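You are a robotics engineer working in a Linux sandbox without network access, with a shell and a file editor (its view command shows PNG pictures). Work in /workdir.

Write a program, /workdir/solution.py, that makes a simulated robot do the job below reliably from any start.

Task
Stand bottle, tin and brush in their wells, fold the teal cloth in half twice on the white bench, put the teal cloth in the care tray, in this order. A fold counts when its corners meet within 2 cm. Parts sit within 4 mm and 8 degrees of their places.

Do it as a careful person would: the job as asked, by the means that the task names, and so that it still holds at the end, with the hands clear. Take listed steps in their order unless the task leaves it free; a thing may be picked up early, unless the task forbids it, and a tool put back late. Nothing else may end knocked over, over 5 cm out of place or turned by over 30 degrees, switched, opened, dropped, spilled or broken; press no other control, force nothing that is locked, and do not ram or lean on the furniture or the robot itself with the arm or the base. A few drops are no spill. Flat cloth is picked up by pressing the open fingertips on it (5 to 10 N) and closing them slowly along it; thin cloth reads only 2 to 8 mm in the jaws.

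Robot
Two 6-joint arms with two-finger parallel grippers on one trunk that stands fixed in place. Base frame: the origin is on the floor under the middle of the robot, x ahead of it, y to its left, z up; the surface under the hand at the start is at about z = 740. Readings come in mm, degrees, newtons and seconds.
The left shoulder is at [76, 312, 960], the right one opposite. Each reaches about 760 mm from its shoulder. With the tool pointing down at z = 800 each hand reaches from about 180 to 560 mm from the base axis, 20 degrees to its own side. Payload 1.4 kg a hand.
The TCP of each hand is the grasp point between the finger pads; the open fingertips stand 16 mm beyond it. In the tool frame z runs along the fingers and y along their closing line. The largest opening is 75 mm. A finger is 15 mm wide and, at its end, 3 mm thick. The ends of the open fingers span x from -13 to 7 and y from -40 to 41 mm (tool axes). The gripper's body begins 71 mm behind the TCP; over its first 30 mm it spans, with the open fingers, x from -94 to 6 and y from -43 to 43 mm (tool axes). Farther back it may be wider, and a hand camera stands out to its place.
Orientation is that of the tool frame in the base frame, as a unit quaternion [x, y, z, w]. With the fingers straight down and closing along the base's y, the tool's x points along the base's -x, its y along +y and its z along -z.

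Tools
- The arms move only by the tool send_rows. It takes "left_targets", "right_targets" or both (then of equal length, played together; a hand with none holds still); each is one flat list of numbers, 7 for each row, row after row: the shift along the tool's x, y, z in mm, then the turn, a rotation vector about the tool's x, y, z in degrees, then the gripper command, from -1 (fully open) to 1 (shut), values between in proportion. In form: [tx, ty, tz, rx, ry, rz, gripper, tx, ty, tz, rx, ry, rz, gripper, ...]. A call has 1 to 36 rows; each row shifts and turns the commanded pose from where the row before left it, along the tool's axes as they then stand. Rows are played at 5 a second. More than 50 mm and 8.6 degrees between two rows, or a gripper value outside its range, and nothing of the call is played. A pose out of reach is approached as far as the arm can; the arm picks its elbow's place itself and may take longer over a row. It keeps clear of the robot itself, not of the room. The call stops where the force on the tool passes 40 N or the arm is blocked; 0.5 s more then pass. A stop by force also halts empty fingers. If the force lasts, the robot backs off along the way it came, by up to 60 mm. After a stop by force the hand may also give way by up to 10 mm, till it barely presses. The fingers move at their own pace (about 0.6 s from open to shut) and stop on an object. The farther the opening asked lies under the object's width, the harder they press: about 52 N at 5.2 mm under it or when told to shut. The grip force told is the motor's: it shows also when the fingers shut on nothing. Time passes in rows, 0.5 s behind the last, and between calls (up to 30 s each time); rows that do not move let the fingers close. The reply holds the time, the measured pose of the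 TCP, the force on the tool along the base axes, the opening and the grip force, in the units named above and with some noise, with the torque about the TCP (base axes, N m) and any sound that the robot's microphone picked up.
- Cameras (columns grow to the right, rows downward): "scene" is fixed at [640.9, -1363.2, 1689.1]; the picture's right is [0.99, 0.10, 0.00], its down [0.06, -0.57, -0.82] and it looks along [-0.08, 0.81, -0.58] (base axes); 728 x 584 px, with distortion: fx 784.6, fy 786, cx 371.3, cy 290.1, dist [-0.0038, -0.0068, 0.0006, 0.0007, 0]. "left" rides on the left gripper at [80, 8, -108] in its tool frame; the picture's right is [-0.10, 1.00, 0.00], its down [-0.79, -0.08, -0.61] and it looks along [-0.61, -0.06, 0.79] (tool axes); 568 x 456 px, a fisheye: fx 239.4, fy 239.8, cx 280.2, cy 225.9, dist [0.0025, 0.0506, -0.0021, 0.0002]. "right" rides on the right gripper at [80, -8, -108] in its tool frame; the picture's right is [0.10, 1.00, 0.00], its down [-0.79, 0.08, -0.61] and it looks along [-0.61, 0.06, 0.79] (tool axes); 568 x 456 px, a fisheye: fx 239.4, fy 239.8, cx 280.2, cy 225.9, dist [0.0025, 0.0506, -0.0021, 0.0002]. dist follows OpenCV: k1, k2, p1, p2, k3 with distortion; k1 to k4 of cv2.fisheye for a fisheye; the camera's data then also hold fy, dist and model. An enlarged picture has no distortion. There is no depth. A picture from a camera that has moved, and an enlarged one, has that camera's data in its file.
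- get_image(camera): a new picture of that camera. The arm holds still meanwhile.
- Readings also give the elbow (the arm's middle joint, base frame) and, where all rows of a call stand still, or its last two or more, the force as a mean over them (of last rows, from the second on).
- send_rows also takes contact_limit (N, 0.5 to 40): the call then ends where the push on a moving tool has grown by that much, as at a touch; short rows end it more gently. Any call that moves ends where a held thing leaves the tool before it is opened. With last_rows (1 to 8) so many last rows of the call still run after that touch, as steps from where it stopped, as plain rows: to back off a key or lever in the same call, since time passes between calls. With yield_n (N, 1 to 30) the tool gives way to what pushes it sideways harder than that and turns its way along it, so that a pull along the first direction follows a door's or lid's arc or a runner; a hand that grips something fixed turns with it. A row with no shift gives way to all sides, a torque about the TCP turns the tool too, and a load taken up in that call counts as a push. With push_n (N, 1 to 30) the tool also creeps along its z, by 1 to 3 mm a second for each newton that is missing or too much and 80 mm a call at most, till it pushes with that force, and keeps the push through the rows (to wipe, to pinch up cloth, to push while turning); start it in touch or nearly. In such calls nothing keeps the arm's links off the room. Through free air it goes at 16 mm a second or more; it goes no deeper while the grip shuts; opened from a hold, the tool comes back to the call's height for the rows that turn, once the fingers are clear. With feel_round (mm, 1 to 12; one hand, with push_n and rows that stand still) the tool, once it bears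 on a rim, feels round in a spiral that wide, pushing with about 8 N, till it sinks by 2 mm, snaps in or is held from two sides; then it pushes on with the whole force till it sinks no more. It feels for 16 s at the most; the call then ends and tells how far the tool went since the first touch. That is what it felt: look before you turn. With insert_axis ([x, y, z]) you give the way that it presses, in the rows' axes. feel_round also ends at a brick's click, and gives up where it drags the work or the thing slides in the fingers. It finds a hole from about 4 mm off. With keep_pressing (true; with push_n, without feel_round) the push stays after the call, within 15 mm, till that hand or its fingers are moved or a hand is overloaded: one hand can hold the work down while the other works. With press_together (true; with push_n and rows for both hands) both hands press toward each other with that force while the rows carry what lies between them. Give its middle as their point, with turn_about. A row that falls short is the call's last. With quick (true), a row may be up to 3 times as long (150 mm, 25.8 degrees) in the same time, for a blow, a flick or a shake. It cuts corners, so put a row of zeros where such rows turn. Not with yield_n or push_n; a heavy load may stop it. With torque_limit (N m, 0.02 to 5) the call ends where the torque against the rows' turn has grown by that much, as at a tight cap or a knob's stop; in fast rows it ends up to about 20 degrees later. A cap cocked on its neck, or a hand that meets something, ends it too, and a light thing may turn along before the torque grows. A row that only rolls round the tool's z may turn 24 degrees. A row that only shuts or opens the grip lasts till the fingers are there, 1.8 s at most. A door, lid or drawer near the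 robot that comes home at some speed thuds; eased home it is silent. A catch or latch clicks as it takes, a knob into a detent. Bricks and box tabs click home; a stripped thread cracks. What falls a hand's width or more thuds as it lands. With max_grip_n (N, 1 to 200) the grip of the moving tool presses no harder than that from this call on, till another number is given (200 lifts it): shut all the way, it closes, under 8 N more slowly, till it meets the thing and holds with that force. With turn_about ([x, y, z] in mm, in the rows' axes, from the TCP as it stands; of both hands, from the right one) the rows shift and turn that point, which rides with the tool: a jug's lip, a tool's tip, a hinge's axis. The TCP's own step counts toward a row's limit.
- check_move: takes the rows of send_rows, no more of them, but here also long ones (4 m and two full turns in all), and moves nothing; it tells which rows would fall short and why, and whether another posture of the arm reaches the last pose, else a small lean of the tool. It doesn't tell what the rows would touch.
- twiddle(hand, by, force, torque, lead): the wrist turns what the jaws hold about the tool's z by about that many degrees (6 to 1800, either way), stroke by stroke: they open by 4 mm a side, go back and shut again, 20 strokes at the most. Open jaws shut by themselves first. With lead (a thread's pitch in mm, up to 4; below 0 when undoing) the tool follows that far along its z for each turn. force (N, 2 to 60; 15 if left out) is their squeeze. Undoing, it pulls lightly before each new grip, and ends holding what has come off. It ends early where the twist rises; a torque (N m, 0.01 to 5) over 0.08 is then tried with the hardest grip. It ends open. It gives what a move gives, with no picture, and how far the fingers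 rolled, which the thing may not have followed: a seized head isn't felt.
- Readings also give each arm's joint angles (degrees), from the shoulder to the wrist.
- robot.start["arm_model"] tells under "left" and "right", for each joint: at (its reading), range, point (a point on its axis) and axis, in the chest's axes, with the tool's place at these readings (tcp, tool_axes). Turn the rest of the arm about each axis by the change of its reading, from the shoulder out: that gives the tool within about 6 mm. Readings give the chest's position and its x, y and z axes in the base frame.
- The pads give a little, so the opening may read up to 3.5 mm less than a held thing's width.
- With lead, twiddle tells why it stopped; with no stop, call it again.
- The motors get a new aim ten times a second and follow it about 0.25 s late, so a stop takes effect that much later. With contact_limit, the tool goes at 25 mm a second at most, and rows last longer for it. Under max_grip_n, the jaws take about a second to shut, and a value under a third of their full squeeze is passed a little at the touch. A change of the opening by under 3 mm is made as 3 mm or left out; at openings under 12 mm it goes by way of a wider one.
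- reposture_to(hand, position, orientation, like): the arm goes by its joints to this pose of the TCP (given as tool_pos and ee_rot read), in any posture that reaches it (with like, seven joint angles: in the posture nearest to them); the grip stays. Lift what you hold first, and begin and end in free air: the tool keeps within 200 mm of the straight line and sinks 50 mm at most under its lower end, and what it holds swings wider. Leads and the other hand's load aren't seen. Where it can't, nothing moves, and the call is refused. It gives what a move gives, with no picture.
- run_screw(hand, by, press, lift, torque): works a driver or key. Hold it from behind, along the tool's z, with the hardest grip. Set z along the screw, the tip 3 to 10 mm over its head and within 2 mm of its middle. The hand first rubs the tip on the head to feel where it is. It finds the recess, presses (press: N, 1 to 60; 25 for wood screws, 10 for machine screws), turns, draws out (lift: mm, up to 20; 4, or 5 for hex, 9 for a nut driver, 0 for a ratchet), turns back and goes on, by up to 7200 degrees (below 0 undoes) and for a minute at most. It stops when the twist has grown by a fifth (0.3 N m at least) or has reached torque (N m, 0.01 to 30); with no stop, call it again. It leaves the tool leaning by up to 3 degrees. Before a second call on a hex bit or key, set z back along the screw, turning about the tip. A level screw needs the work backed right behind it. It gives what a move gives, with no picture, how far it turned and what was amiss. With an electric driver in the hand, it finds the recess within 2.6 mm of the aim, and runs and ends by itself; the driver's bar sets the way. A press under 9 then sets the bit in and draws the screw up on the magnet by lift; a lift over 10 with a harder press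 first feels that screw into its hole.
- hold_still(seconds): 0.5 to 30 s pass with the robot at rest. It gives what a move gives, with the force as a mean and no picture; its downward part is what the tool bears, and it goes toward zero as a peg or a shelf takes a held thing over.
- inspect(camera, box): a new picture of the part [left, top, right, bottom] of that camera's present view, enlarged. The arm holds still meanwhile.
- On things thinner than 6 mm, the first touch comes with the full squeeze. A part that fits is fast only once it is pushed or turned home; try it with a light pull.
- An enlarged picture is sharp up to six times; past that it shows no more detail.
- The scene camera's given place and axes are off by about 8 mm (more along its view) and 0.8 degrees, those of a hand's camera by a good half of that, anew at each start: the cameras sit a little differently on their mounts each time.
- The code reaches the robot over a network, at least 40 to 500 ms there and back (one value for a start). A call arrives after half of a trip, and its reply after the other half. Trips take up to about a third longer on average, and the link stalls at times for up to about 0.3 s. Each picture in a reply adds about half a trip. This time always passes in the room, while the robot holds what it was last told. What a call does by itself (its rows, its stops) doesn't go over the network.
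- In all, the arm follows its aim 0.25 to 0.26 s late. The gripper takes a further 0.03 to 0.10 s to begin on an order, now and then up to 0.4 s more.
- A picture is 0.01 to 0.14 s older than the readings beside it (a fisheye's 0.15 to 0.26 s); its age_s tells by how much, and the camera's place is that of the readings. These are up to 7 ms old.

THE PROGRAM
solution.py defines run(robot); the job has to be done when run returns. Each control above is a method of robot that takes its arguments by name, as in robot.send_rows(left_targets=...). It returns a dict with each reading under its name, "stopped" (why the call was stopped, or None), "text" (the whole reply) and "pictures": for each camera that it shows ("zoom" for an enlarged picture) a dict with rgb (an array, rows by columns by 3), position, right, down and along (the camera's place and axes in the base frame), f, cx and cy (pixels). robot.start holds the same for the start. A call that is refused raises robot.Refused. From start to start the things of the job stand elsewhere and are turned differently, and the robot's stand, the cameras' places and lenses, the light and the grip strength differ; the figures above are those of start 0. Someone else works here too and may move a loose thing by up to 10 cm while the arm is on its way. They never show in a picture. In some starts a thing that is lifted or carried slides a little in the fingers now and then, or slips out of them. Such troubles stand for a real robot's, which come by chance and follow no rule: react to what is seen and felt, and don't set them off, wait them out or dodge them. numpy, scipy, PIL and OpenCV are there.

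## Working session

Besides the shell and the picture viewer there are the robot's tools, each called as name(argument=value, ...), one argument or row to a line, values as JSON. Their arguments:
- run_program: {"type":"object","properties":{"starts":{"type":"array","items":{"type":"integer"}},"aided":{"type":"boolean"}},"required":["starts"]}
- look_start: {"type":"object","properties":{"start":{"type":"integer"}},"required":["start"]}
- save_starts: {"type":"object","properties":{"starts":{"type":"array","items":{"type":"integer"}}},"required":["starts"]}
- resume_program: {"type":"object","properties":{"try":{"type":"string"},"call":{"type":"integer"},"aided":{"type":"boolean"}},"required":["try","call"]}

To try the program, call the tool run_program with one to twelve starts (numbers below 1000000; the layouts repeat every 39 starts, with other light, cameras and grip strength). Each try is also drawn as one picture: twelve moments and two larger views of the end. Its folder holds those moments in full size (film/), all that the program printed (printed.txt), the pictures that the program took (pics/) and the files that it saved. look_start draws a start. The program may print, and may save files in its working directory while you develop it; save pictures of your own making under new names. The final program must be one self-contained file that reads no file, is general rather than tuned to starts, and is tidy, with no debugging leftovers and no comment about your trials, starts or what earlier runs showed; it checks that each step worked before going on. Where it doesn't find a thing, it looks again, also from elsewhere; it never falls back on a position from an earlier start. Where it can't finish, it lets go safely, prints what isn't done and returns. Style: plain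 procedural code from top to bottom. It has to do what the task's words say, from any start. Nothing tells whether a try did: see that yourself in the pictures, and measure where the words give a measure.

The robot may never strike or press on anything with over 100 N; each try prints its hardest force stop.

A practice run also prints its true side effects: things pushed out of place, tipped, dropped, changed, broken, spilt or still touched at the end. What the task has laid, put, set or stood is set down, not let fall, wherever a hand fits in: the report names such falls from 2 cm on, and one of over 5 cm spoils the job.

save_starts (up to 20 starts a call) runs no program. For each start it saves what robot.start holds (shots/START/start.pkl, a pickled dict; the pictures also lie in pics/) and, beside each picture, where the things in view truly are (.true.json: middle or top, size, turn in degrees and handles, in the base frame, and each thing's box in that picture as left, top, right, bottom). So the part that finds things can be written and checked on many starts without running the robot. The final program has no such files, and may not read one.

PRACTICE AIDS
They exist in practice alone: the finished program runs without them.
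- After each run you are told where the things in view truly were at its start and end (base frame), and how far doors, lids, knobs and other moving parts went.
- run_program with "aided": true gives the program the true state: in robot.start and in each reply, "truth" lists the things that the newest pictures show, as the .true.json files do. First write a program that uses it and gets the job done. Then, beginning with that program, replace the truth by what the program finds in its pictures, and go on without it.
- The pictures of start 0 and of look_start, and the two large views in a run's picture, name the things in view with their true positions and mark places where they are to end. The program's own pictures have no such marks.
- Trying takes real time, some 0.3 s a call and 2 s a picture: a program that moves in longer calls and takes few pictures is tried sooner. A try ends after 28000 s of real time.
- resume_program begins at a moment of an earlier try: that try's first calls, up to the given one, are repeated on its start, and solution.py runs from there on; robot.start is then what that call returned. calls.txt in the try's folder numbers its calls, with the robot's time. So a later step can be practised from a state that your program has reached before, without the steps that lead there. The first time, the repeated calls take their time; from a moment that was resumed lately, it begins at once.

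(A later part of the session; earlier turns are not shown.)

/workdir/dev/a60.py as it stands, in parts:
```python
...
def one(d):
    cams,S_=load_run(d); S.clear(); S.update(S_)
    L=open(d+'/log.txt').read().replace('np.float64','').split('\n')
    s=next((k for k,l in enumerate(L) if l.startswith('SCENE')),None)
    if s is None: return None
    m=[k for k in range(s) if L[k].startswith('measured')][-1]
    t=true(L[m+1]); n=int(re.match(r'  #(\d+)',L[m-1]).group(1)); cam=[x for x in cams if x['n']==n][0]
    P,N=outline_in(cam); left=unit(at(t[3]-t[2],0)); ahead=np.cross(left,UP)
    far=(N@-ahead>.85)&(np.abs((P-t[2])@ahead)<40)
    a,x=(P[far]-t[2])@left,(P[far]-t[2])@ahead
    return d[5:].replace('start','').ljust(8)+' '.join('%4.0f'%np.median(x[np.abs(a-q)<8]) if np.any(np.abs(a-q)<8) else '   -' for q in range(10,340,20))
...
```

```bash
cd /workdir; ls shots | wc -l; grep -n "DONE" runs/072_start77/log.txt; awk '/DONE bottle/{f=1} f' runs/072_start77/log.txt | cut -c1-230 | sed 's/np.float64//g' | grep -v "picture\|learn" | tail -75
```

```text
59
154:DONE bottle 121.0
  #135 t141.7 l n3 p[717.7 158.9 781.4] d[ -4.1   0.2 -16.4] dR[0.4 1.4 0.1] F[ 4.8 -0.4 -2.4] w46.0 g55.4  
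  #136 t142.7 l n2 p[717.1 159.4 794.6] d[ -4.7   0.6 -18.2] dR[0.4 1.7 0.1] F[ 4.4 -1.  -2. ] w46.0 g55.3  
  FIT held tin [0.82, 0.82] foot [723.6 158.4 759.2] tilt [ 1.6 -0.4] change [ 1.7 -0.1 -0.3] [-0.2  0.2 -0.1] true [706.0, 153.0, 773.0] tilt 2 err [18.   5.3  2.2]
  #138 t144.7 l n5 p[674.4 140.4 799.6] d[ -3.8   2.1 -14.9] dR[0.4 1.5 0.4] F[-7.   1.7 -0.5] w46.0 g55.3  
  #139 t146.5 l n6 p[586.9 100.2 801.1] d[ -3.9   2.8 -13.4] dR[0.4 1.3 0.5] F[ 4.1 -1.5 -1.8] w46.0 g54.7  
  #140 t148.2 l n6 p[501.6  57.7 804.9] d[-1.9  1.1 -9.6] dR[0.4 1.3 0.1] F[ 6.2 -3.9 -3.9] w46.0 g55.2  
  #141 t150.0 l n6 p[413.4  17.7 807.7] d[-2.8  1.8 -8.4] dR[0.7 1.1 0. ] F[ 3.9 -2.2 -2.3] w46.0 g54.9  
  #142 t151.4 l n4 p[370.4  -2.1 806.7] d[-2.1  2.5 -9.3] dR[ 0.8  0.9 -0.2] F[ 0.7 -1.9 -2. ] w46.0 g54.6  
  #143 t152.1 l n1 p[374.4  -6.1 804.8] d[-0.4  1.2 -1.8] dR[ 0.   0.3 -0.1] F[ 0.1 -1.5  2.1] w46.0 g55.0  
  FIT held tin [0.96, 0.96] foot [379.4 -12.2 770.5] tilt [-0.6  0.8] change [-0.5 -1.   0.8] [-0.1 -0.1  0.2] true [366.0, -19.0, 785.0] tilt 1 err [13.3  7.   1.5]
  #146 t153.8 l n4 p[372.3  -3.9 785.2] d[-1.7  1.4 -2.5] dR[0.2 0.5 0.1] F[-1.2  0.3  1.5] w46.0 g54.3  
  #147 t154.6 l n1 p[372.   -3.6 778.4] d[-3.4  1.9 -4. ] dR[0.6 0.8 0.3] F[-0.5  1.1  3.3] w46.0 g54.5  
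  #148 t155.5 l n2 p[374.9  -6.  777.2] d[-0.5 -0.4  0.6] dR[-0.2  0.1  0.2] F[-1.1  0.4  1. ] w46.0 g55.0  
  #149 t156.3 l n1 p[376.3  -7.5 777.1] d[ 1.3 -1.4  1.5] dR[-0.4 -0.2  0.1] F[-3.9  2.7  2.7] w46.0 g54.8  
  #150 t157.4 l n2 p[376.8  -7.3 775.9] d[ 1.9 -1.2  0.3] dR[-0.4 -0.1  0.1] F[-0.6  0.9  0.7] w62.0 g0.2  
  #151 t158.8 l n4 p[354.1  15.1 803.6] d[-0.  -0.6 -3.8] dR[ 0.3  0.3 -0. ] F[ 2.4 -2.5 -1.7] w62.0 g0.0  
PLAN tin right 23.026453273380827 [379.8 -11.9 741.5] [ 567.  -295.5  744. ]
  #152 t163.7 l n15 p[251.9 300.9 997.1] d[ 2.1  0.9 -3.1] dR[ 0.4  0.5 -0.7] F[ 2.2 -1.3  1.2] w62.0 g0.1  
  #153 t164.7 r n1 p[ 253.2 -298.1  999.7] d[ 1.8  1.2 -0.4] dR[-0.  -0.2  0.1] F[-0.2  0.1 -0.4] w75.0 g0.1  
  #154 t167.9 r n13 p[357.5 -33.4 911.9] d[-2.3 -3.5 -3.1] dR[-0.3  0.1 -0.3] F[-0.7 -1.7 -0.6] w75.0 g0.2  
  #155 t168.6 r n1 p[357.5 -33.4 911.9] d[-1.6 -2.5 -2.1] dR[-0.2  0.1 -0.2] F[-1.4 -0.5  0.3] w75.0 g0.0  
  FIT free tin [0.66] foot [382.1 -13.  741.4] tilt [ 0.1 -0.1]  true [369.0, -21.0, 757.0] tilt 0 err [13.1  7.9  0.4]
  #158 t170.1 r n3 p[361.8 -29.5 818.9] d[-0.2  1.5  2.1] dR[ 0.  -0.2  0. ] F[0.4 0.5 2.7] w75.0 g0.1  
  #159 t170.8 r n1 p[362.1 -30.1 819. ] d[0.1 0.6 1.6] dR[ 0.1 -0.1 -0.1] F[ 0.1 -0.7  0.4] w75.0 g0.0  
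  FIT free tin [0.71] foot [382.4 -13.5 741.6] tilt [ 0.2 -0.2]  true [369.0, -21.0, 757.0] tilt 0 err [13.4  7.5  0.6]
  #162 t172.3 r n3 p[371.5 -23.3 788.2] d[-2.2 -1.6 -0.3] dR[-0.1  0.  -0.2] F[ 0.4 -0.3  1.9] w75.0 g0.0  
  #163 t173.2 r n2 p[377.1 -18.  777.9] d[-3.9 -2.9 -1.3] dR[-0.4  0.2 -0.3] F[-2.3 -2.5  0.4] w75.0 g0.1  
  FIT free tin [0.79] foot [382.7 -13.1 742.3] tilt [ 0.3 -0.1]  true [369.0, -21.0, 757.0] tilt 0 err [13.8  7.9  1.3]
  #165 t174.1 r n1 p[381.3 -14.4 779.4] d[-1.7 -0.9 -0.5] dR[-0.1 -0.3 -0.1] F[-1.2  0.  -1.1] w75.0 g0.0  
  #166 t174.9 r n1 p[381.5 -15.1 778.9] d[-0.  -0.1 -0.4] dR[ 0.1 -0.5  0.1] F[-1.1  0.9  1.4] w75.0 g0.1  
  #167 t176.4 r n1 p[381.  -14.8 779.1] d[-0.5  0.1 -0.2] dR[-0.  -0.2  0.1] F[ 0.1  0.2 -0.2] w45.8 g55.3  
  #168 t177.5 r n3 p[379.  -17.4 792.9] d[-2.1 -2.7 -5.2] dR[-0.6  0.7 -0.1] F[ 3.1  3.1 -3.3] w45.8 g55.4  
  #169 t178.3 r n1 p[378.6 -16.7 797. ] d[-2.5 -2.  -6. ] dR[-0.5  0.7  0.1] F[-0.3 -0.3 -2.5] w45.8 g55.1  
  FIT held tin [0.77, 0.77] foot [379.  -15.3 760.7] tilt [1.2 0.3] change [-0.6 -0.1  0.4] [ 0.3  0.1 -0. ] true [366.0, -23.0, 775.0] tilt 1 err [13.4  7.8  1.7]
  #171 t180.9 r n4 p[369.9 -73.3 798.3] d[-2.4 -2.3 -5.5] dR[-0.8  0.7 -0.1] F[ 1.3  2.3 -1. ] w45.8 g55.0  
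  #172 t182.6 r n6 p[ 372.2 -172.5  814.5] d[-1.3 -1.  -5.7] dR[-0.3  0.4 -0.3] F[ 1.1  0.9 -2.6] w45.8 g54.9  
  #173 t184.0 r n4 p[ 420.3 -243.6  818.9] d[ 0.5 -1.3 -1.4] dR[ 0.  -0.2 -0.3] F[-2.5  0.6 -0.1] w5.8 g0.0  stopped in row 4 (right hand): the held thing left the tool; the commanded pose is now the measured one
  #174 t185.4 r n1 p[ 420.4 -243.5  818.9] d[0.1 0.1 0. ] dR[-0.  -0.   0.1] F[-0.7  0.1 -0.1] w75.0 g0.0  
  #175 t186.6 r n3 p[ 420.  -242.5  911.7] d[-0.6  1.  -3.3] dR[-0.1  0.2  0. ] F[-2.3 -0.5 -2.4] w75.0 g0.1  
  FIT free tin [0.0] foot [ 421.  -241.6  740. ] tilt [0. 0.]  true [400.0, -265.0, 768.0] tilt 88 err [ 21.   23.4 -12. ]
spot tin right False [ 409.2 -274.1  740. ] 0.4910015694754465
  #179 t189.4 l n9 p[319.5 301.3 997.3] d[-0.4  1.3 -2.9] dR[ 0.4  0.3 -0.6] F[-0.6 -0.8 -0.9] w62.0 g0.0  
  #179 t189.4 r n9 p[ 250.9 -298.9 1000.5] d[0.8 1.1 0.4] dR[ 0.2 -0.3 -0. ] F[-1.9  1.1 -2.5] w75.0 g0.1  
find_tray 0 [ 456.7 -318.1   -0.5] 89 176
  #181 t190.6 l n2 p[ 250.3  302.9 1001. ] d[0.5 3.  0.9] dR[ 0.3  0.4 -0.5] F[3.7 1.4 3. ] w62.0 g0.0  
spot tin scene False [ 410.5 -276.   740. ] 0.6345901274006892
  FIT free tin [0.0] foot [ 410.5 -276.   740. ] tilt [0. 0.]  true [400.0, -265.0, 768.0] tilt 88 err [ 10.5 -11.  -12. ]
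spot tin scene False None 0.0
  #184 t192.1 l n3 p[318.7 301.6 944.9] d[-1.2  1.6 -0.2] dR[ 0.2  0.2 -0.1] F[-1.8 -0.8 -0.5] w62.0 g0.1  
  #185 t192.9 l n1 p[318.5 301.6 945.1] d[-1.   1.1  0. ] dR[ 0.2  0.2 -0.1] F[-1.4  0.3 -1.4] w62.0 g0.1  
spot tin left False None 0.0
  #187 t194.6 l n5 p[454.5 368.9 942.5] d[ 0.7 -0.6 -2.5] dR[ 0.1 -0.2 -0.4] F[-9.8 -1.8 -3.2] w62.0 g0.0  
  #188 t195.3 l n1 p[454.9 369.9 942.9] d[ 1.   0.7 -1.2] dR[ 0.1 -0.4 -0. ] F[-2.3 -1.1 -0.3] w62.0 g0.0  
spot tin left False None 0.0
  #190 t197.7 l n8 p[424.3 128.  943.2] d[ 1.9 -3.  -1.8] dR[-0.3  0.2 -0.3] F[ 1.1 -0.8  0. ] w62.0 g0.1  
  #191 t198.4 l n1 p[424.2 127.9 943.2] d[ 1.2 -2.2 -1.3] dR[-0.3  0.1 -0.2] F[ 1.1 -1.3  0.1] w62.0 g0.0  
spot tin left False None 0.0
  #193 t200.9 l n9 p[254.9  69.  944.4] d[ 2.2 -1.2 -0.7] dR[0.2 0.3 0.4] F[ 1.9 -2.   1.6] w62.0 g0.0  
  #194 t201.7 l n1 p[255.   69.3 944.6] d[ 1.6 -0.6 -0.4] dR[0.3 0.3 0.3] F[ 0.9 -1.3  0.9] w62.0 g0.0  
spot tin left False None 0.0
  #196 t204.2 l n9 p[250.6 300.3 999.9] d[ 0.8  0.2 -0.1] dR[ 0.2 -0.3 -0.2] F[ 2.5 -1.9 -0.7] w62.0 g0.1  
  #197 t205.4 r n3 p[ 315.3 -301.1  947.1] d[-4.8 -1.1  2.2] dR[0.1 0.4 0.1] F[-3.8 -0.2 -0.7] w75.0 g0.1  
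  #198 t206.2 r n1 p[ 316.5 -301.2  947.4] d[-2.1 -0.9  1.8] dR[0.1 0.2 0.2] F[-1.3  0.3 -0.9] w75.0 g0.1  
spot tin right False None 0.0
  #200 t207.9 r n5 p[ 454.4 -369.2  946.7] d[0.4 0.2 1.6] dR[-0.1 -0.5  0.3] F[-8.8  2.3 -2.9] w75.0 g0.0  
  #201 t208.7 r n1 p[ 455.2 -369.3  947. ] d[1.1 0.1 1.4] dR[-0.2 -0.6  0.1] F[-1.9  0.5 -1.6] w75.0 g0.1  
spot tin right False [ 409.8 -276.   740. ] 0.3749318179217252
  #203 t211.4 r n10 p[ 423.5 -128.8  942.3] d[ 0.9  2.1 -2.6] dR[-0.3  0.4 -0.4] F[ 0.2 -1.2 -0.3] w75.0 g0.0  
  #204 t212.1 r n1 p[ 423.6 -128.5  942.3] d[ 0.7  1.8 -1.8] dR[-0.1  0.4 -0.3] F[ 0.2  0.  -0.3] w75.0 g0.0  
spot tin right False None 0.0
  #206 t214.0 r n6 p[254.2 -72.3 944.7] d[ 1.3 -2.2 -0.2] dR[-0.3  0.2  0.1] F[4.7 3.3 2.1] w75.0 g0.1  
  #207 t214.8 r n1 p[254.2 -72.6 944.6] d[ 0.9 -1.8 -0.2] dR[-0.2  0.3  0.1] F[0.9 1.5 0.6] w75.0 g0.2  
spot tin right False None 0.0
  #209 t217.1 r n8 p[ 253.3 -300.8 1000.3] d[ 3.2 -0.8  0.2] dR[-0.1 -0.5 -0.4] F[-0.6  0.6 -1.9] w75.0 g0.1  
real time 348.4855046272278
```

```bash
cd /workdir; cat src/e_things.py src/e_plan.py
```

```text
# ---------------------------------------------------------------- bottle, tin, brush and their wells in pictures

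def lathe(profile):
    return np.array([r * along(a) + z * UP for r, z in profile for a in range(0, 360, 6)])


def brush_back(hx=40.0, hy=15.4, bottom=16.3, top=36.0, r=5.3):
    ball = [np.cos(np.radians(e)) * along(a) + np.sin(np.radians(e)) * UP for a in range(0, 360, 15) for e in range(-90, 91, 15)]
    middles = [[sx * (hx - r), sy * (hy - r), z] for sx in (-1, 1) for sy in (-1, 1) for z in (bottom + r, top - r)]
    return (np.array(middles)[:, None] + r * np.array(ball)).reshape(-1, 3)


def share(c, i, j):
    return (c[..., i] - c[..., j]) / (c[..., i] + c[..., j] + 0.06)


def lid_shade(c):
    return np.sqrt(np.maximum(share(c, 0, 1), 0.0) + 0.03)


def wood_shade(c):
    return np.maximum(share(c, 0, 2), 0.0)


def cap_shade(c):
    return 0.5 * share(c, 1, 0) - 0.6 * np.sqrt(c[..., 2])


def body_shade(c):
    return np.sqrt(c[..., 0])


# The parts of each thing that stand out: their points, what rises toward their inside, and up to which height their outline shows.
PARTS = {'bottle': [(lathe([(11.8, 96.1), (11.8, 112.7), (10.5, 114.0)]), cap_shade, 200),
                    (lathe([(19.3, 0.0), (20.3, 1.0), (20.3, 72.0)]), body_shade, 71)],
         'tin': [(lathe([(22.0, 32.0)]), lid_shade, 200), (lathe([(23.2, 0.7), (23.2, 20.0)]), body_shade, 19)],
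         'brush': [(brush_back(), wood_shade, 200)]}


def is_green(c):
    return (share(c, 1, 0) > 0.1) & (share(c, 1, 2) > 0.0)


def is_pale(c):
    return (np.abs(share(c, 0, 1)) < 0.09) & (np.abs(share(c, 1, 2)) < 0.09) & (c[..., 1] > 0.4)


def is_red(c):
    return (share(c, 0, 1) > 0.1) & (share(c, 0, 1) > 1.6 * share(c, 1, 2))


def is_wood(c):
    return (share(c, 1, 2) > 0.09) & (share(c, 0, 1) > 0.05) & (share(c, 0, 1) < 1.6 * share(c, 1, 2))


def is_plain(c):
    return share(c, 0, 2) < 0.1


def hoops(rings, hx=0.0, hy=0.0):
    """Points and normals on rings (radius, height, slope of the normal) round a level rectangle."""
    points, normals = [], []
    for r, z, slope in rings:
        ring, inward = rounded_box(hx + r, hy + r, r, max(r / 2.5, hx / 4))
        points.append(ring + z * UP)
        normals.append(np.sin(np.radians(slope)) * UP - np.cos(np.radians(slope)) * inward)
    return np.concatenate(points), np.concatenate(normals)


# The patches of colour on and round each thing: points, normals, colour, and the share of them that has it.
PATCHES = {'bottle': [(*hoops([(7, 114, 90), (11.8, 100, 0), (11.8, 109, 0)]), is_green, 1.0),
                      (*hoops([(19, 79, 25), (16.5, 85, 35)]), is_pale, 1.0),
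                      (*hoops([(20.3, 65, 0)]), is_green, 0.4), (*hoops([(20, 6, 0), (20, 20, 0)]), is_pale, 0.9)],
           'tin': [(*hoops([(11, 32, 90), (19, 32, 90)]), is_red, 1.0), (*hoops([(32, 32, 90)]), is_plain, 0.8)],
           'brush': [(*hoops([(2, 36, 90), (9, 36, 90), (15, 22, 0), (15, 30, 0)], 25), is_wood, 1.0),
                     (*hoops([(42, 30, 90)], 25), is_plain, 0.8)]}


def rests(name, toppled):
    """The ways in which a thing may rest: its foot from the point under its middle, and its axes."""
    if not toppled:
        return [standing(np.zeros(3), yaw) for yaw in (range(0, 180, 10) if name == 'brush' else [0])]
    turns = [rotv([0, 0, yaw]) @ rotv([90, 0, 0]) for yaw in range(0, 360, 10)]
    return [(THICKNESS[name] / 2 * UP - R[:, 2] * BLOCKS[name][-1][4] / 2, R) for R in turns]


def spot_thing(cam, name, places, toppled=False):
    """The pose at one of these places that best explains the colours of a picture, and how well (0 to 1)."""
    masks = [test(colours(cam)).astype(np.float32) for _, _, test, _ in PATCHES[name]]
    hidden = hand_mask(cam) if 'hand' in cam else np.zeros(masks[0].shape, np.uint8)
    best = None, 0.0
    for foot, R in rests(name, toppled):
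        uv = project(cam, places + foot + R @ PATCHES[name][0][0].mean(0))
        keep = in_view(cam, uv)
        keep[keep] = masks[0][uv[keep, 1].astype(int), uv[keep, 0].astype(int)] > 0
        feet = places[keep][:30000] + foot
        score = np.ones(len(feet))
        for (points, normals, _, enough), mask in zip(PATCHES[name], masks):
            if len(feet):
                world = feet[:, None] + points @ R.T
                uv = project(cam, world)
                faced = np.sum(unit(cam['position'] - world) * (normals @ R.T), 2) > 0.25
                shown = faced & in_view(cam, uv) & (sample(hidden, uv) == 0)
                part = ((sample(mask, uv) * shown).sum(1) + 0.5 * enough) / (0.6 * shown.sum(1) + 0.4 * faced.sum(1) + 0.5)
                score *= 0.97 * np.minimum(part / enough, 1.0) + 0.03 * part
                feet, score = feet[score > 0.25], score[score > 0.25]
        if len(feet) and score.max() > best[1]:
            peak = (score > score.max() - 0.02) & (norm(feet - feet[np.argmax(score)]) < 10)
            best = (feet[peak].mean(0), R), score.max()
    return best


def silhouette(cam, pose, points, count=90):
    """Points on the outline of a convex part, in its own frame, with their pixels and inward normals."""
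    uv = project(cam, points @ pose[1].T + pose[0])
    hull = cv2.convexHull(uv.astype(np.float32), returnPoints=False)[:, 0]
    hull = np.r_[hull, hull[0]]
    run = np.r_[0, np.cumsum(norm(np.diff(uv[hull], axis=0)))]
    marks = np.linspace(0, run[-1], count, endpoint=False)
    local = np.stack([np.interp(marks, run, points[hull, i]) for i in range(3)], -1)
    uv = project(cam, local @ pose[1].T + pose[0])
    t = unit(np.roll(uv, -1, 0) - np.roll(uv, 1, 0))
    n = np.stack([-t[:, 1], t[:, 0]], -1)
    return local, uv, n * np.sign(np.sum((uv.mean(0) - uv) * n))


def shifted(pose, x, axes, pivot):
    """The pose shifted by x[:3] and turned about pivot by x[3:], both along axes."""
    turn = rotv(axes @ x[3:])
    return pivot + turn @ (pose[0] - pivot) + axes @ x[:3], turn @ pose[1]


def fit_edges(cam, pose, edges, spread, axes, pivot, reaches):
    """Fits a pose to what edges finds. Gives it and the share of the edges in view that agree."""
    scale = cam['f'] / norm(pivot - cam['position'])
    x, agree = np.zeros(6), 0.0

    def misfit(x):
        p, R = shifted(pose, x, axes, pivot)
        return np.r_[np.sum((project(cam, local @ R.T + p) - hits) * n, 1) / blur, 2 * x / spread]
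    for reach in reaches:
        local, hits, n, sought = edges(shifted(pose, x, axes, pivot), max(reach * scale, 1.5))
        if len(local) < 15:
            return pose, 0.0
        blur = max(0.5, reach * scale / 4)
        fit = least_squares(misfit, x, loss=robust(len(local)), x_scale=spread, max_nfev=20)
        x, agree = fit.x, np.sum(np.abs(fit.fun[:-6]) < 2) / sought
    return shifted(pose, x, axes, pivot), agree


def robust(count):
    """A loss that forgives outliers among the first residuals, but not among the rest."""
    def loss(z):
        out = np.array([np.log1p(z), 1 / (1 + z), -1 / (1 + z) ** 2])
        out[:, count:] = z[count:], np.ones(len(z) - count), np.zeros(len(z) - count)
        return out
    return loss


def fit_thing(cam, name, pose, spread, axes=np.eye(3), pivot=None, reaches=(5, 3, 1.5, 0.8), sunk=-1.0):
    """Fits a thing's pose to its outline, of which what lies under sunk is hidden. Gives it and the share that agrees."""
    shades = [shade(colours(cam)) for _, shade, _ in PARTS[name]]

    def edges(pose, reach):
        found, sought = [], 0
        for (points, shade, top), image in zip(PARTS[name], shades):
            local, uv, n = silhouette(cam, pose, points)
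            hits, rise = steepest(cam, image, uv, n, reach, either=shade is body_shade)
            shown = (local[:, 2] < top) & (local[:, 2] > sunk) & in_view(cam, uv) & ~behind_hand(cam, uv)
            ok = shown & (rise > 0.014)
            found.append((local[ok], hits[ok], n[ok]))
            sought += shown.sum()
        return (*(np.concatenate(column) for column in zip(*found)), max(sought, 45))
    pivot = pose[0] + 0.5 * BLOCKS[name][-1][4] * pose[1][:, 2] if pivot is None else pivot
    return fit_edges(cam, pose, edges, np.asarray(spread, float), axes, pivot, reaches)


def well_of(name):
    """The pose of a thing that stands in its well."""
    return standing(in_tray(S['tray'], [*WELLS[name][:2], 4.0]), S['tray'][2] + 90)


def covers(cam, name, pose):
    """The part of a picture that a thing at pose covers."""
    mask = np.zeros(cam['rgb'].shape[:2], np.uint8)
    uv = project(cam, (thing_points(name) * [1.06, 1.06, 1.02] - 0.5 * UP) @ pose[1].T + pose[0])
    return cv2.fillConvexPoly(mask, cv2.convexHull(np.round(uv).astype(np.int32)), 1)


def rim_of(name):
    """Points on both edges of a well's rim, in the tray's frame, and the directions in which the rim lies from them."""
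    x, y, z, hx, hy, r = WELLS[name]
    rim, inward = rounded_box(hx, hy, r, 2.5)
    return np.r_[rim, rim + (1.7 if name == 'brush' else 2.55) * inward] + [x, y, z], np.r_[inward, -inward]


def tray_ridges():
    """The same for all the light ridges of the tray."""
    wall, inward = rounded_box(TRAY_HALF[0] - 5, TRAY_HALF[1] - 5, 7.0, 2.5)
    divider = np.array([[77.5, y, 24.0] for y in np.arange(-104, 105, 2.5)])
    parts = [rim_of(name) for name in WELLS] + [(wall + 23.5 * UP, -inward), (divider, np.tile([-1.0, 0, 0], (len(divider), 1)))]
    return [np.concatenate(column) for column in zip(*parts)]


def fit_well(cam, name, hidden, guess, span):
    """The pose of a well within span of guess, from the light ridge of its rim, and the share of the rim that agrees."""
    light = np.log(cv2.GaussianBlur(colours(cam).mean(2), (0, 0), 0.8) + 0.03)
    hidden, well = hidden | hand_mask(cam), well_of(name)

    def shows(uv):
        return in_view(cam, uv) & (sample(hidden, uv) == 0)
    points, toward = tray_ridges()
    near = (norm(points[:, :2] - WELLS[name][:2]) < 62) & shows(project(cam, in_tray(S['tray'], points)))
    if near.sum() < 30:
        return well, 0.0
    shifts = np.concatenate([level_grid(guess - well[0] + z * UP, (span, span), 0.6).reshape(-1, 1, 3) for z in (-2.0, 0.0, 2.0)])
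    on, off = (project(cam, in_tray(S['tray'], points[near] + d * toward[near]) + shifts) for d in (0.9, -0.9))
    shown = shows(on) & shows(off)
    rises = np.tanh(3 * (sample(light, on) - sample(light, off))) * shown
    score, shifts = rises.sum(1) / (shown.sum(1) + 0.2 * near.sum()), shifts[:, 0]
    points, toward = rim_of(name)
    local, toward = (in_tray(S['tray'], points) - well[0]) @ well[1], toward @ rotv([0, 0, 90])

    def edges(pose, reach):
        points = local @ pose[1].T + pose[0]
        hits, n, rise = edge_search(cam, light, points, np.cross(toward, UP) @ pose[1].T, toward @ pose[1].T, reach)
        shown = shows(project(cam, points))
        ok = shown & (rise > 0.008)
        return local[ok], hits[ok], n[ok], max(shown.sum(), 50)
    fits, sight_line = [], unit(well[0] - cam['position'])
    for _ in range(5 if span > 5 else 2):
        shift = shifts[np.argmax(score)]
        fits.append(fit_edges(cam, (well[0] + shift, well[1]), edges, np.array([4, 4, 3, 0.7, 0.7, 2.0]), np.eye(3),
                              well[0] + local.mean(0)[2] * UP, (1.5, 1.0, 0.6)))
        score[norm(np.cross(shifts - shift, sight_line)) < 2.2] = -np.inf
    return max(fits, key=lambda f: f[1])


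# ---------------------------------------------------------------- planning round the things on the bench

# Each thing as upright blocks with round corners: half length, half width, corner radius, bottom and top.
BLOCKS = {'bottle': [(20, 20, 20, 0, 92), (12, 12, 12, 92, 114)], 'tin': [(24, 24, 24, 0, 32)], 'brush': [(40, 15.5, 4, 0, 36)]}
THICKNESS = {'bottle': 40.0, 'tin': 48.0, 'brush': 31.0}
TIP_HEIGHTS = {'bottle': (50.0, 62.0), 'tin': (19.5,), 'brush': (20.0,)}
BACK_OFF = {'bottle': 72.0, 'tin': 45.0, 'brush': 45.0}
CLEAR = {'bottle': 31.0, 'tin': 21.0, 'brush': 21.0}
SAFE = BENCH + 175.0
WRIST_MOTOR = np.array([[ahead, across, down] for ahead in (42, 67, 92) for across in (-29, 0, 29) for down in (29, 0)], float)


def outside(points, pose, block):
    """How far points lie outside a block that stands at pose."""
    hx, hy, r, bottom, top = block
    p = (points - pose[0]) @ pose[1]
    q = np.abs(p[..., :2]) - [hx - r, hy - r]
    d = np.stack([norm(np.maximum(q, 0)) + np.minimum(q.max(-1), 0) - r, np.maximum(bottom - p[..., 2], p[..., 2] - top)], -1)
    return norm(np.maximum(d, 0)) + np.minimum(d.max(-1), 0)


def hand_points(side, opening):
    """Points on the fingers and in the camera's view of them, and points on the rest of the hand, in the tool frame."""
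    key = (side, round(opening))
    if key not in S.setdefault('clouds', {}):
        fingers = [np.linspace(f[a], f[b], 5) for f in finger_points(opening)
                   for a, b in ((0, 4), (1, 5), (2, 6), (3, 7), (4, 8), (5, 9), (6, 10), (7, 11), (9, 11), (5, 11))]
        body = [[x, y, z] for x in np.linspace(-94, 7, 7) for y in np.linspace(-44, 44, 7) for z in (-62, -82, -101)]
        motor = [[-44 + 32 * np.cos(a), 32 * np.sin(a), z] for a in np.arange(0, 6.2, 0.785) for z in (-120, -145, -170, -195)]
        camera = [[x, 8 * SIGN[side] + y, z] for x in (20, 45, 62, 80, 98) for y in (-20, 0, 20) for z in (-128, -110, -92 if x > 50 else -105)]
        view = [np.linspace([80, 0, -108], [10, y, 10], 7) for y in (-12, 12)]
        S['clouds'][key] = np.concatenate(fingers + view), np.array(body + motor + camera)
    return S['clouds'][key]


def thing_points(name):
    return np.concatenate([rounded_box(hx, hy, r, 10.0)[0] + z * UP for hx, hy, r, bottom, top in BLOCKS[name]
                           for z in np.linspace(bottom, top, 2 + int((top - bottom) / 20))])


def points_at(name, pose):
    return thing_points(name) @ pose[1].T + pose[0]


def tray_gap(points, height=24.0):
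    return outside(points, standing(at(S['tray'], BENCH), S['tray'][2]), (*TRAY_HALF, 12, 0, height)).min()


def free_space(points, spare=(), tray=True):
    """How far points keep off the things and the tray."""
    gaps = [outside(points, pose, block).min() for name, pose in S['things'].items() if name not in spare for block in BLOCKS[name]]
    return min(gaps + [tray_gap(points) if tray else 99.0])


def wrist_points(side, pose):
    """Points on the motor that stands out ahead of the hand's pivot."""
    wrist, pivot = links(side, joints_for(side, *pose)[0])[2:]
    down, across = unit(pivot - wrist), along(heading(pivot - arm_base(side)) + 90)
    return pivot + WRIST_MOTOR @ [np.cross(down, across), across, down]


def clearance(side, pose, opening, target=None):
    """How far the hand keeps off everything; its fingers may be at the target and low over bench and tray."""
    fingers, rest = (points @ pose[1].T + pose[0] for points in hand_points(side, opening))
    rest = np.r_[rest, wrist_points(side, pose)]
    return min(free_space(fingers, [target], tray=False), free_space(rest), rest[:, 2].min() - BENCH)


def backed(pose, by):
    return pose[0] - by * pose[1][:, 2], pose[1]


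def raised(pose, by):
    return pose[0] + by * UP, pose[1]


def within(pose, other):
    """The other pose as seen from pose."""
    return (other[0] - pose[0]) @ pose[1], pose[1].T @ other[1]


def onto(pose, local):
    return pose[0] + pose[1] @ local[0], pose[1] @ local[1]


def hand_for(place, held):
    """The pose of the hand that puts the held thing at place."""
    R = place[1] @ held[1].T
    return place[0] - R @ held[0], R


def standing(p, yaw=0.0):
    return np.asarray(p, float), rotv([0, 0, yaw])


def upright(place):
    return place[1][2, 2] > 0.7


def middle_of(name, place):
    return place[0] + place[1][:, 2] * BLOCKS[name][-1][4] / 2


def grip_on(name, place, yaw, pitch, height):
    """The hand's pose with the lowest corners of its fingers at this height on a standing thing, or low on one that lies."""
    R = tool(yaw, pitch)
    drop = max(-(R @ [6, 0, 16])[2], -(R @ [-9, 0, 16])[2])
    tips = place[0] + place[1][:, 2] * height - (0 if upright(place) else THICKNESS[name] / 2 - 9) * UP
    return tips + drop * UP - at(R @ [0, 0, 9], 0), R


def worth(side, name, pose, opening, lift):
    """How good a pose at a thing is, with its ways in and out; below zero it will not do."""
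    other_hand = arm_base(SIDES[side == 'left']) + [225, 0, 0]
    room = min(room_at(side, pose), room_at(side, raised(pose, lift)), norm((pose[0] - other_hand)[:2]) - 200)
    if room < 0:
        return room - 50
    ways = [backed(pose, BACK_OFF[name] * k) for k in (0, 0.5, 1)]
    room = min(room, room_at(side, ways[-1]))
    gap = min(clearance(side, way, opening, name) for way in ways)
    spin = abs(joints_for(side, *pose)[0][5])
    return min(room, gap - 3, 0) * 10 + min(room, 14) * 0.7 + min(gap, 16) - 0.025 * spin if min(room, gap - 3) >= 0 else min(room, gap - 3)


def long_axis(name, place):
    """The level axis across which a thing has to be gripped, or None."""
    return place[1][:, 2] if not upright(place) else place[1][:, 0] if name == 'brush' else None


def yaws_for(side, name, place):
    if long_axis(name, place) is None:
        return heading(place[0] - arm_base(side)) + np.arange(-105.0, 106.0, 15.0)
    return heading(long_axis(name, place)) + np.array([0, 180.0])


def places_for(side, name, goal, held):
    """The poses in which the held thing may be set at goal, with the hand's for each."""
    if name == 'brush' and goal[1] is not None:
        radial = along(heading(goal[0] - arm_base(side)) + 90)
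        turns = [rotv(-radial * lean) @ rotv([0, 0, turn]) @ goal[1] for turn in (0, 180) for lean in (0, 2, 4, 6, 9, 12, 16, 20, 24)]
        places = [(goal[0] + np.abs(R[2, :2]) @ [36, 13] * UP, R) for R in turns]
    else:
        places = [standing(goal[0], yaw) for yaw in range(0, 360, 10)]
    return [(place, hand_for(place, held)) for place in places]


def best_place(side, name, goal, held, lift):
    """The best of those poses: its worth, the thing's and the hand's."""
    rated = []
    for place, pose in places_for(side, name, goal, held):
        value, lean = worth(side, name, pose, THICKNESS[name] + 14, lift), np.degrees(np.arccos(min(place[1][2, 2], 1.0)))
        if side == 'left' and name == 'brush' and value >= 0:
            value = min(value, max(worth('right', name, grip_on(name, place, yaw, 5, 20), 57, 15) for yaw in yaws_for('right', name, place)))
        rated.append((value if value < 0 else max(value - 1.5 * lean, 0.1 - lean / 300), place, pose))
    return max(rated, key=lambda r: r[0])


def best_grip(side, name, goals, lift):
    """The grip on a thing that best serves to set it at one of the goals: its worth, the hand's pose and that goal."""
    place, best = S['things'][name], (-np.inf, None, None)
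    for height in TIP_HEIGHTS[name]:
        for pitch in sorted(range(-30, 71, 5), key=lambda a: abs(a - 15)):
            cost = 0.06 * abs(pitch - 15) + 0.6 * max(pitch - 45, 0) + 0.2 * (height - TIP_HEIGHTS[name][0])
            grips = [grip_on(name, place, yaw, pitch, height) for yaw in yaws_for(side, name, place)]
            grips = [g for g in grips if all(s != side or row_count(g, missed, 25.0, 18.0) > 1 for s, missed in S['missed'][-4:])]
            value, grip = max(((worth(side, name, g, THICKNESS[name] + 26, 18), g) for g in grips), key=lambda r: r[0], default=(-np.inf, None))
            for goal in goals:
                if value - cost * (value > 0) <= best[0]:
                    break
                both = min(value, best_place(side, name, goal, within(grip, place), lift)[0])
                both = both if both < 0 else max(both - cost, 0.0)
                if both > best[0]:
                    best = both, grip, goal
    return best


def handover_spots():
    """Places well inside the cloth that lie about as near to one arm as to the other."""
    outline = S['corners'][:, :2].astype(np.float32)
    grid = [p for p in level_grid(S['corners'].mean(0), (180, 180), 15.0).reshape(-1, 3)
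            if cv2.pointPolygonTest(outline, tuple(p[:2]), True) > 55 and free_space(p[None] + 10 * UP) > 70]
    return [(min(grid, key=lambda p: sum((norm((p - arm_base(s))[:2]) - r) ** 2 for s, r in zip(SIDES, radii))), None)
            for radii in ((450, 430), (540, 430))] if grid else []


def way_gap(side, poses, opening, name=None, held=None):
    """The least clearance and the least room of the joints along straight lines through poses."""
    gap = room = 99.0
    for a, b in zip(poses, poses[1:]):
        for pose in straight(a, b, int(row_count(a, b, 15.0, 8.0)) + 1):
            gap, room = min(gap, clearance(side, pose, opening, name)), min(room, room_at(side, pose))
            if held is not None:
                points = points_at(name, onto(pose, held))
                gap = min(gap, free_space(points, [name]), points[:, 2].min() - BENCH)
    return gap, room


def carry_way(side, name, held, start, end, sag):
    """The lowest free way for a held thing between two poses of the hand, raised by the sag of the loaded arm."""
    across = np.cross(UP, unit(at(end[0] - start[0], 0)))
    best = (-np.inf, None)
    shapes = [(rise, bow, late) for rise in (0, 20, 40, 70, 110) for bow in (0, -50, 50, -100, 100, -150, 150) for late in ((5, 3, 1, 0) if rise == 0 else (0,))]
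    for rise, bow, late in sorted(shapes, key=lambda w: w[0] + 0.15 * abs(w[1]) - w[2]):
        low = min(start[0][2], end[0][2])
        level = max(low + rise, end[0][2])
        way = [(at(start[0], max(start[0][2], low + rise)), start[1])]
        for k, (p, R) in enumerate(straight(start, end, 8), 1):
            z = way[0][0][2] + (level - way[0][0][2]) * np.clip((k - late) / 2, 0, 1)
            way.append((at(p + across * bow * np.sin(np.pi * k / 8), z), R))
        way = [leaned(side, raised(pose, sag), 1.0, 24) for pose in way + [end]]
        gap = way_gap(side, [raised(pose, -sag) for pose in way], THICKNESS[name], name, held)[0]
        room = min(room_at(side, pose) for pose in way)
        value = min(gap - min(9.0, way_gap(side, [end, end], THICKNESS[name], name, held)[0] - 1), room)
        if value > best[0]:
            best = value, way
        if value >= 0:
            break
    return best[1]


def over(side, pose):
    """The pose at a height where nothing is in the way, drawn toward the arm's base as far as its reach asks."""
    if pose[0][2] >= SAFE:
        return pose
    home = unit(at(arm_base(side) - pose[0], 0)) * np.sign(norm((arm_base(side) - pose[0])[:2]) - 330)
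    for back in range(0, 120, 10):
        high = leaned(side, (at(pose[0] + home * back, SAFE), pose[1]), 4.0, 14)
        if room_at(side, high) >= 4:
            break
    return high


def go_to(robot, goals):
    """Takes empty hands to poses, over the things where the straight way is not free. An idle arm that is near turns aside."""
    ways = {}
    for s, pose in goals.items():
        other = SIDES[s == 'left']
        if other not in goals and norm((where(other)[0] - pose[0])[:2]) < 280:
            aside = 40 * SIGN[other]
            travel(robot, {other: [over(other, where(other)), (at(arm_base(other) + 190 * along(aside), 1000.0), tool(aside, 8))]})
        here = true_pose(s, S['aim'][s])
        gap, room = way_gap(s, [here, pose], width(s)) if row_count(here, pose, 130.0, 50.0) < 1 else (0, 0)
        ways[s] = [pose] if gap > 8 and room > 0 else [over(s, here), over(s, pose), pose]
    return travel(robot, ways)
```

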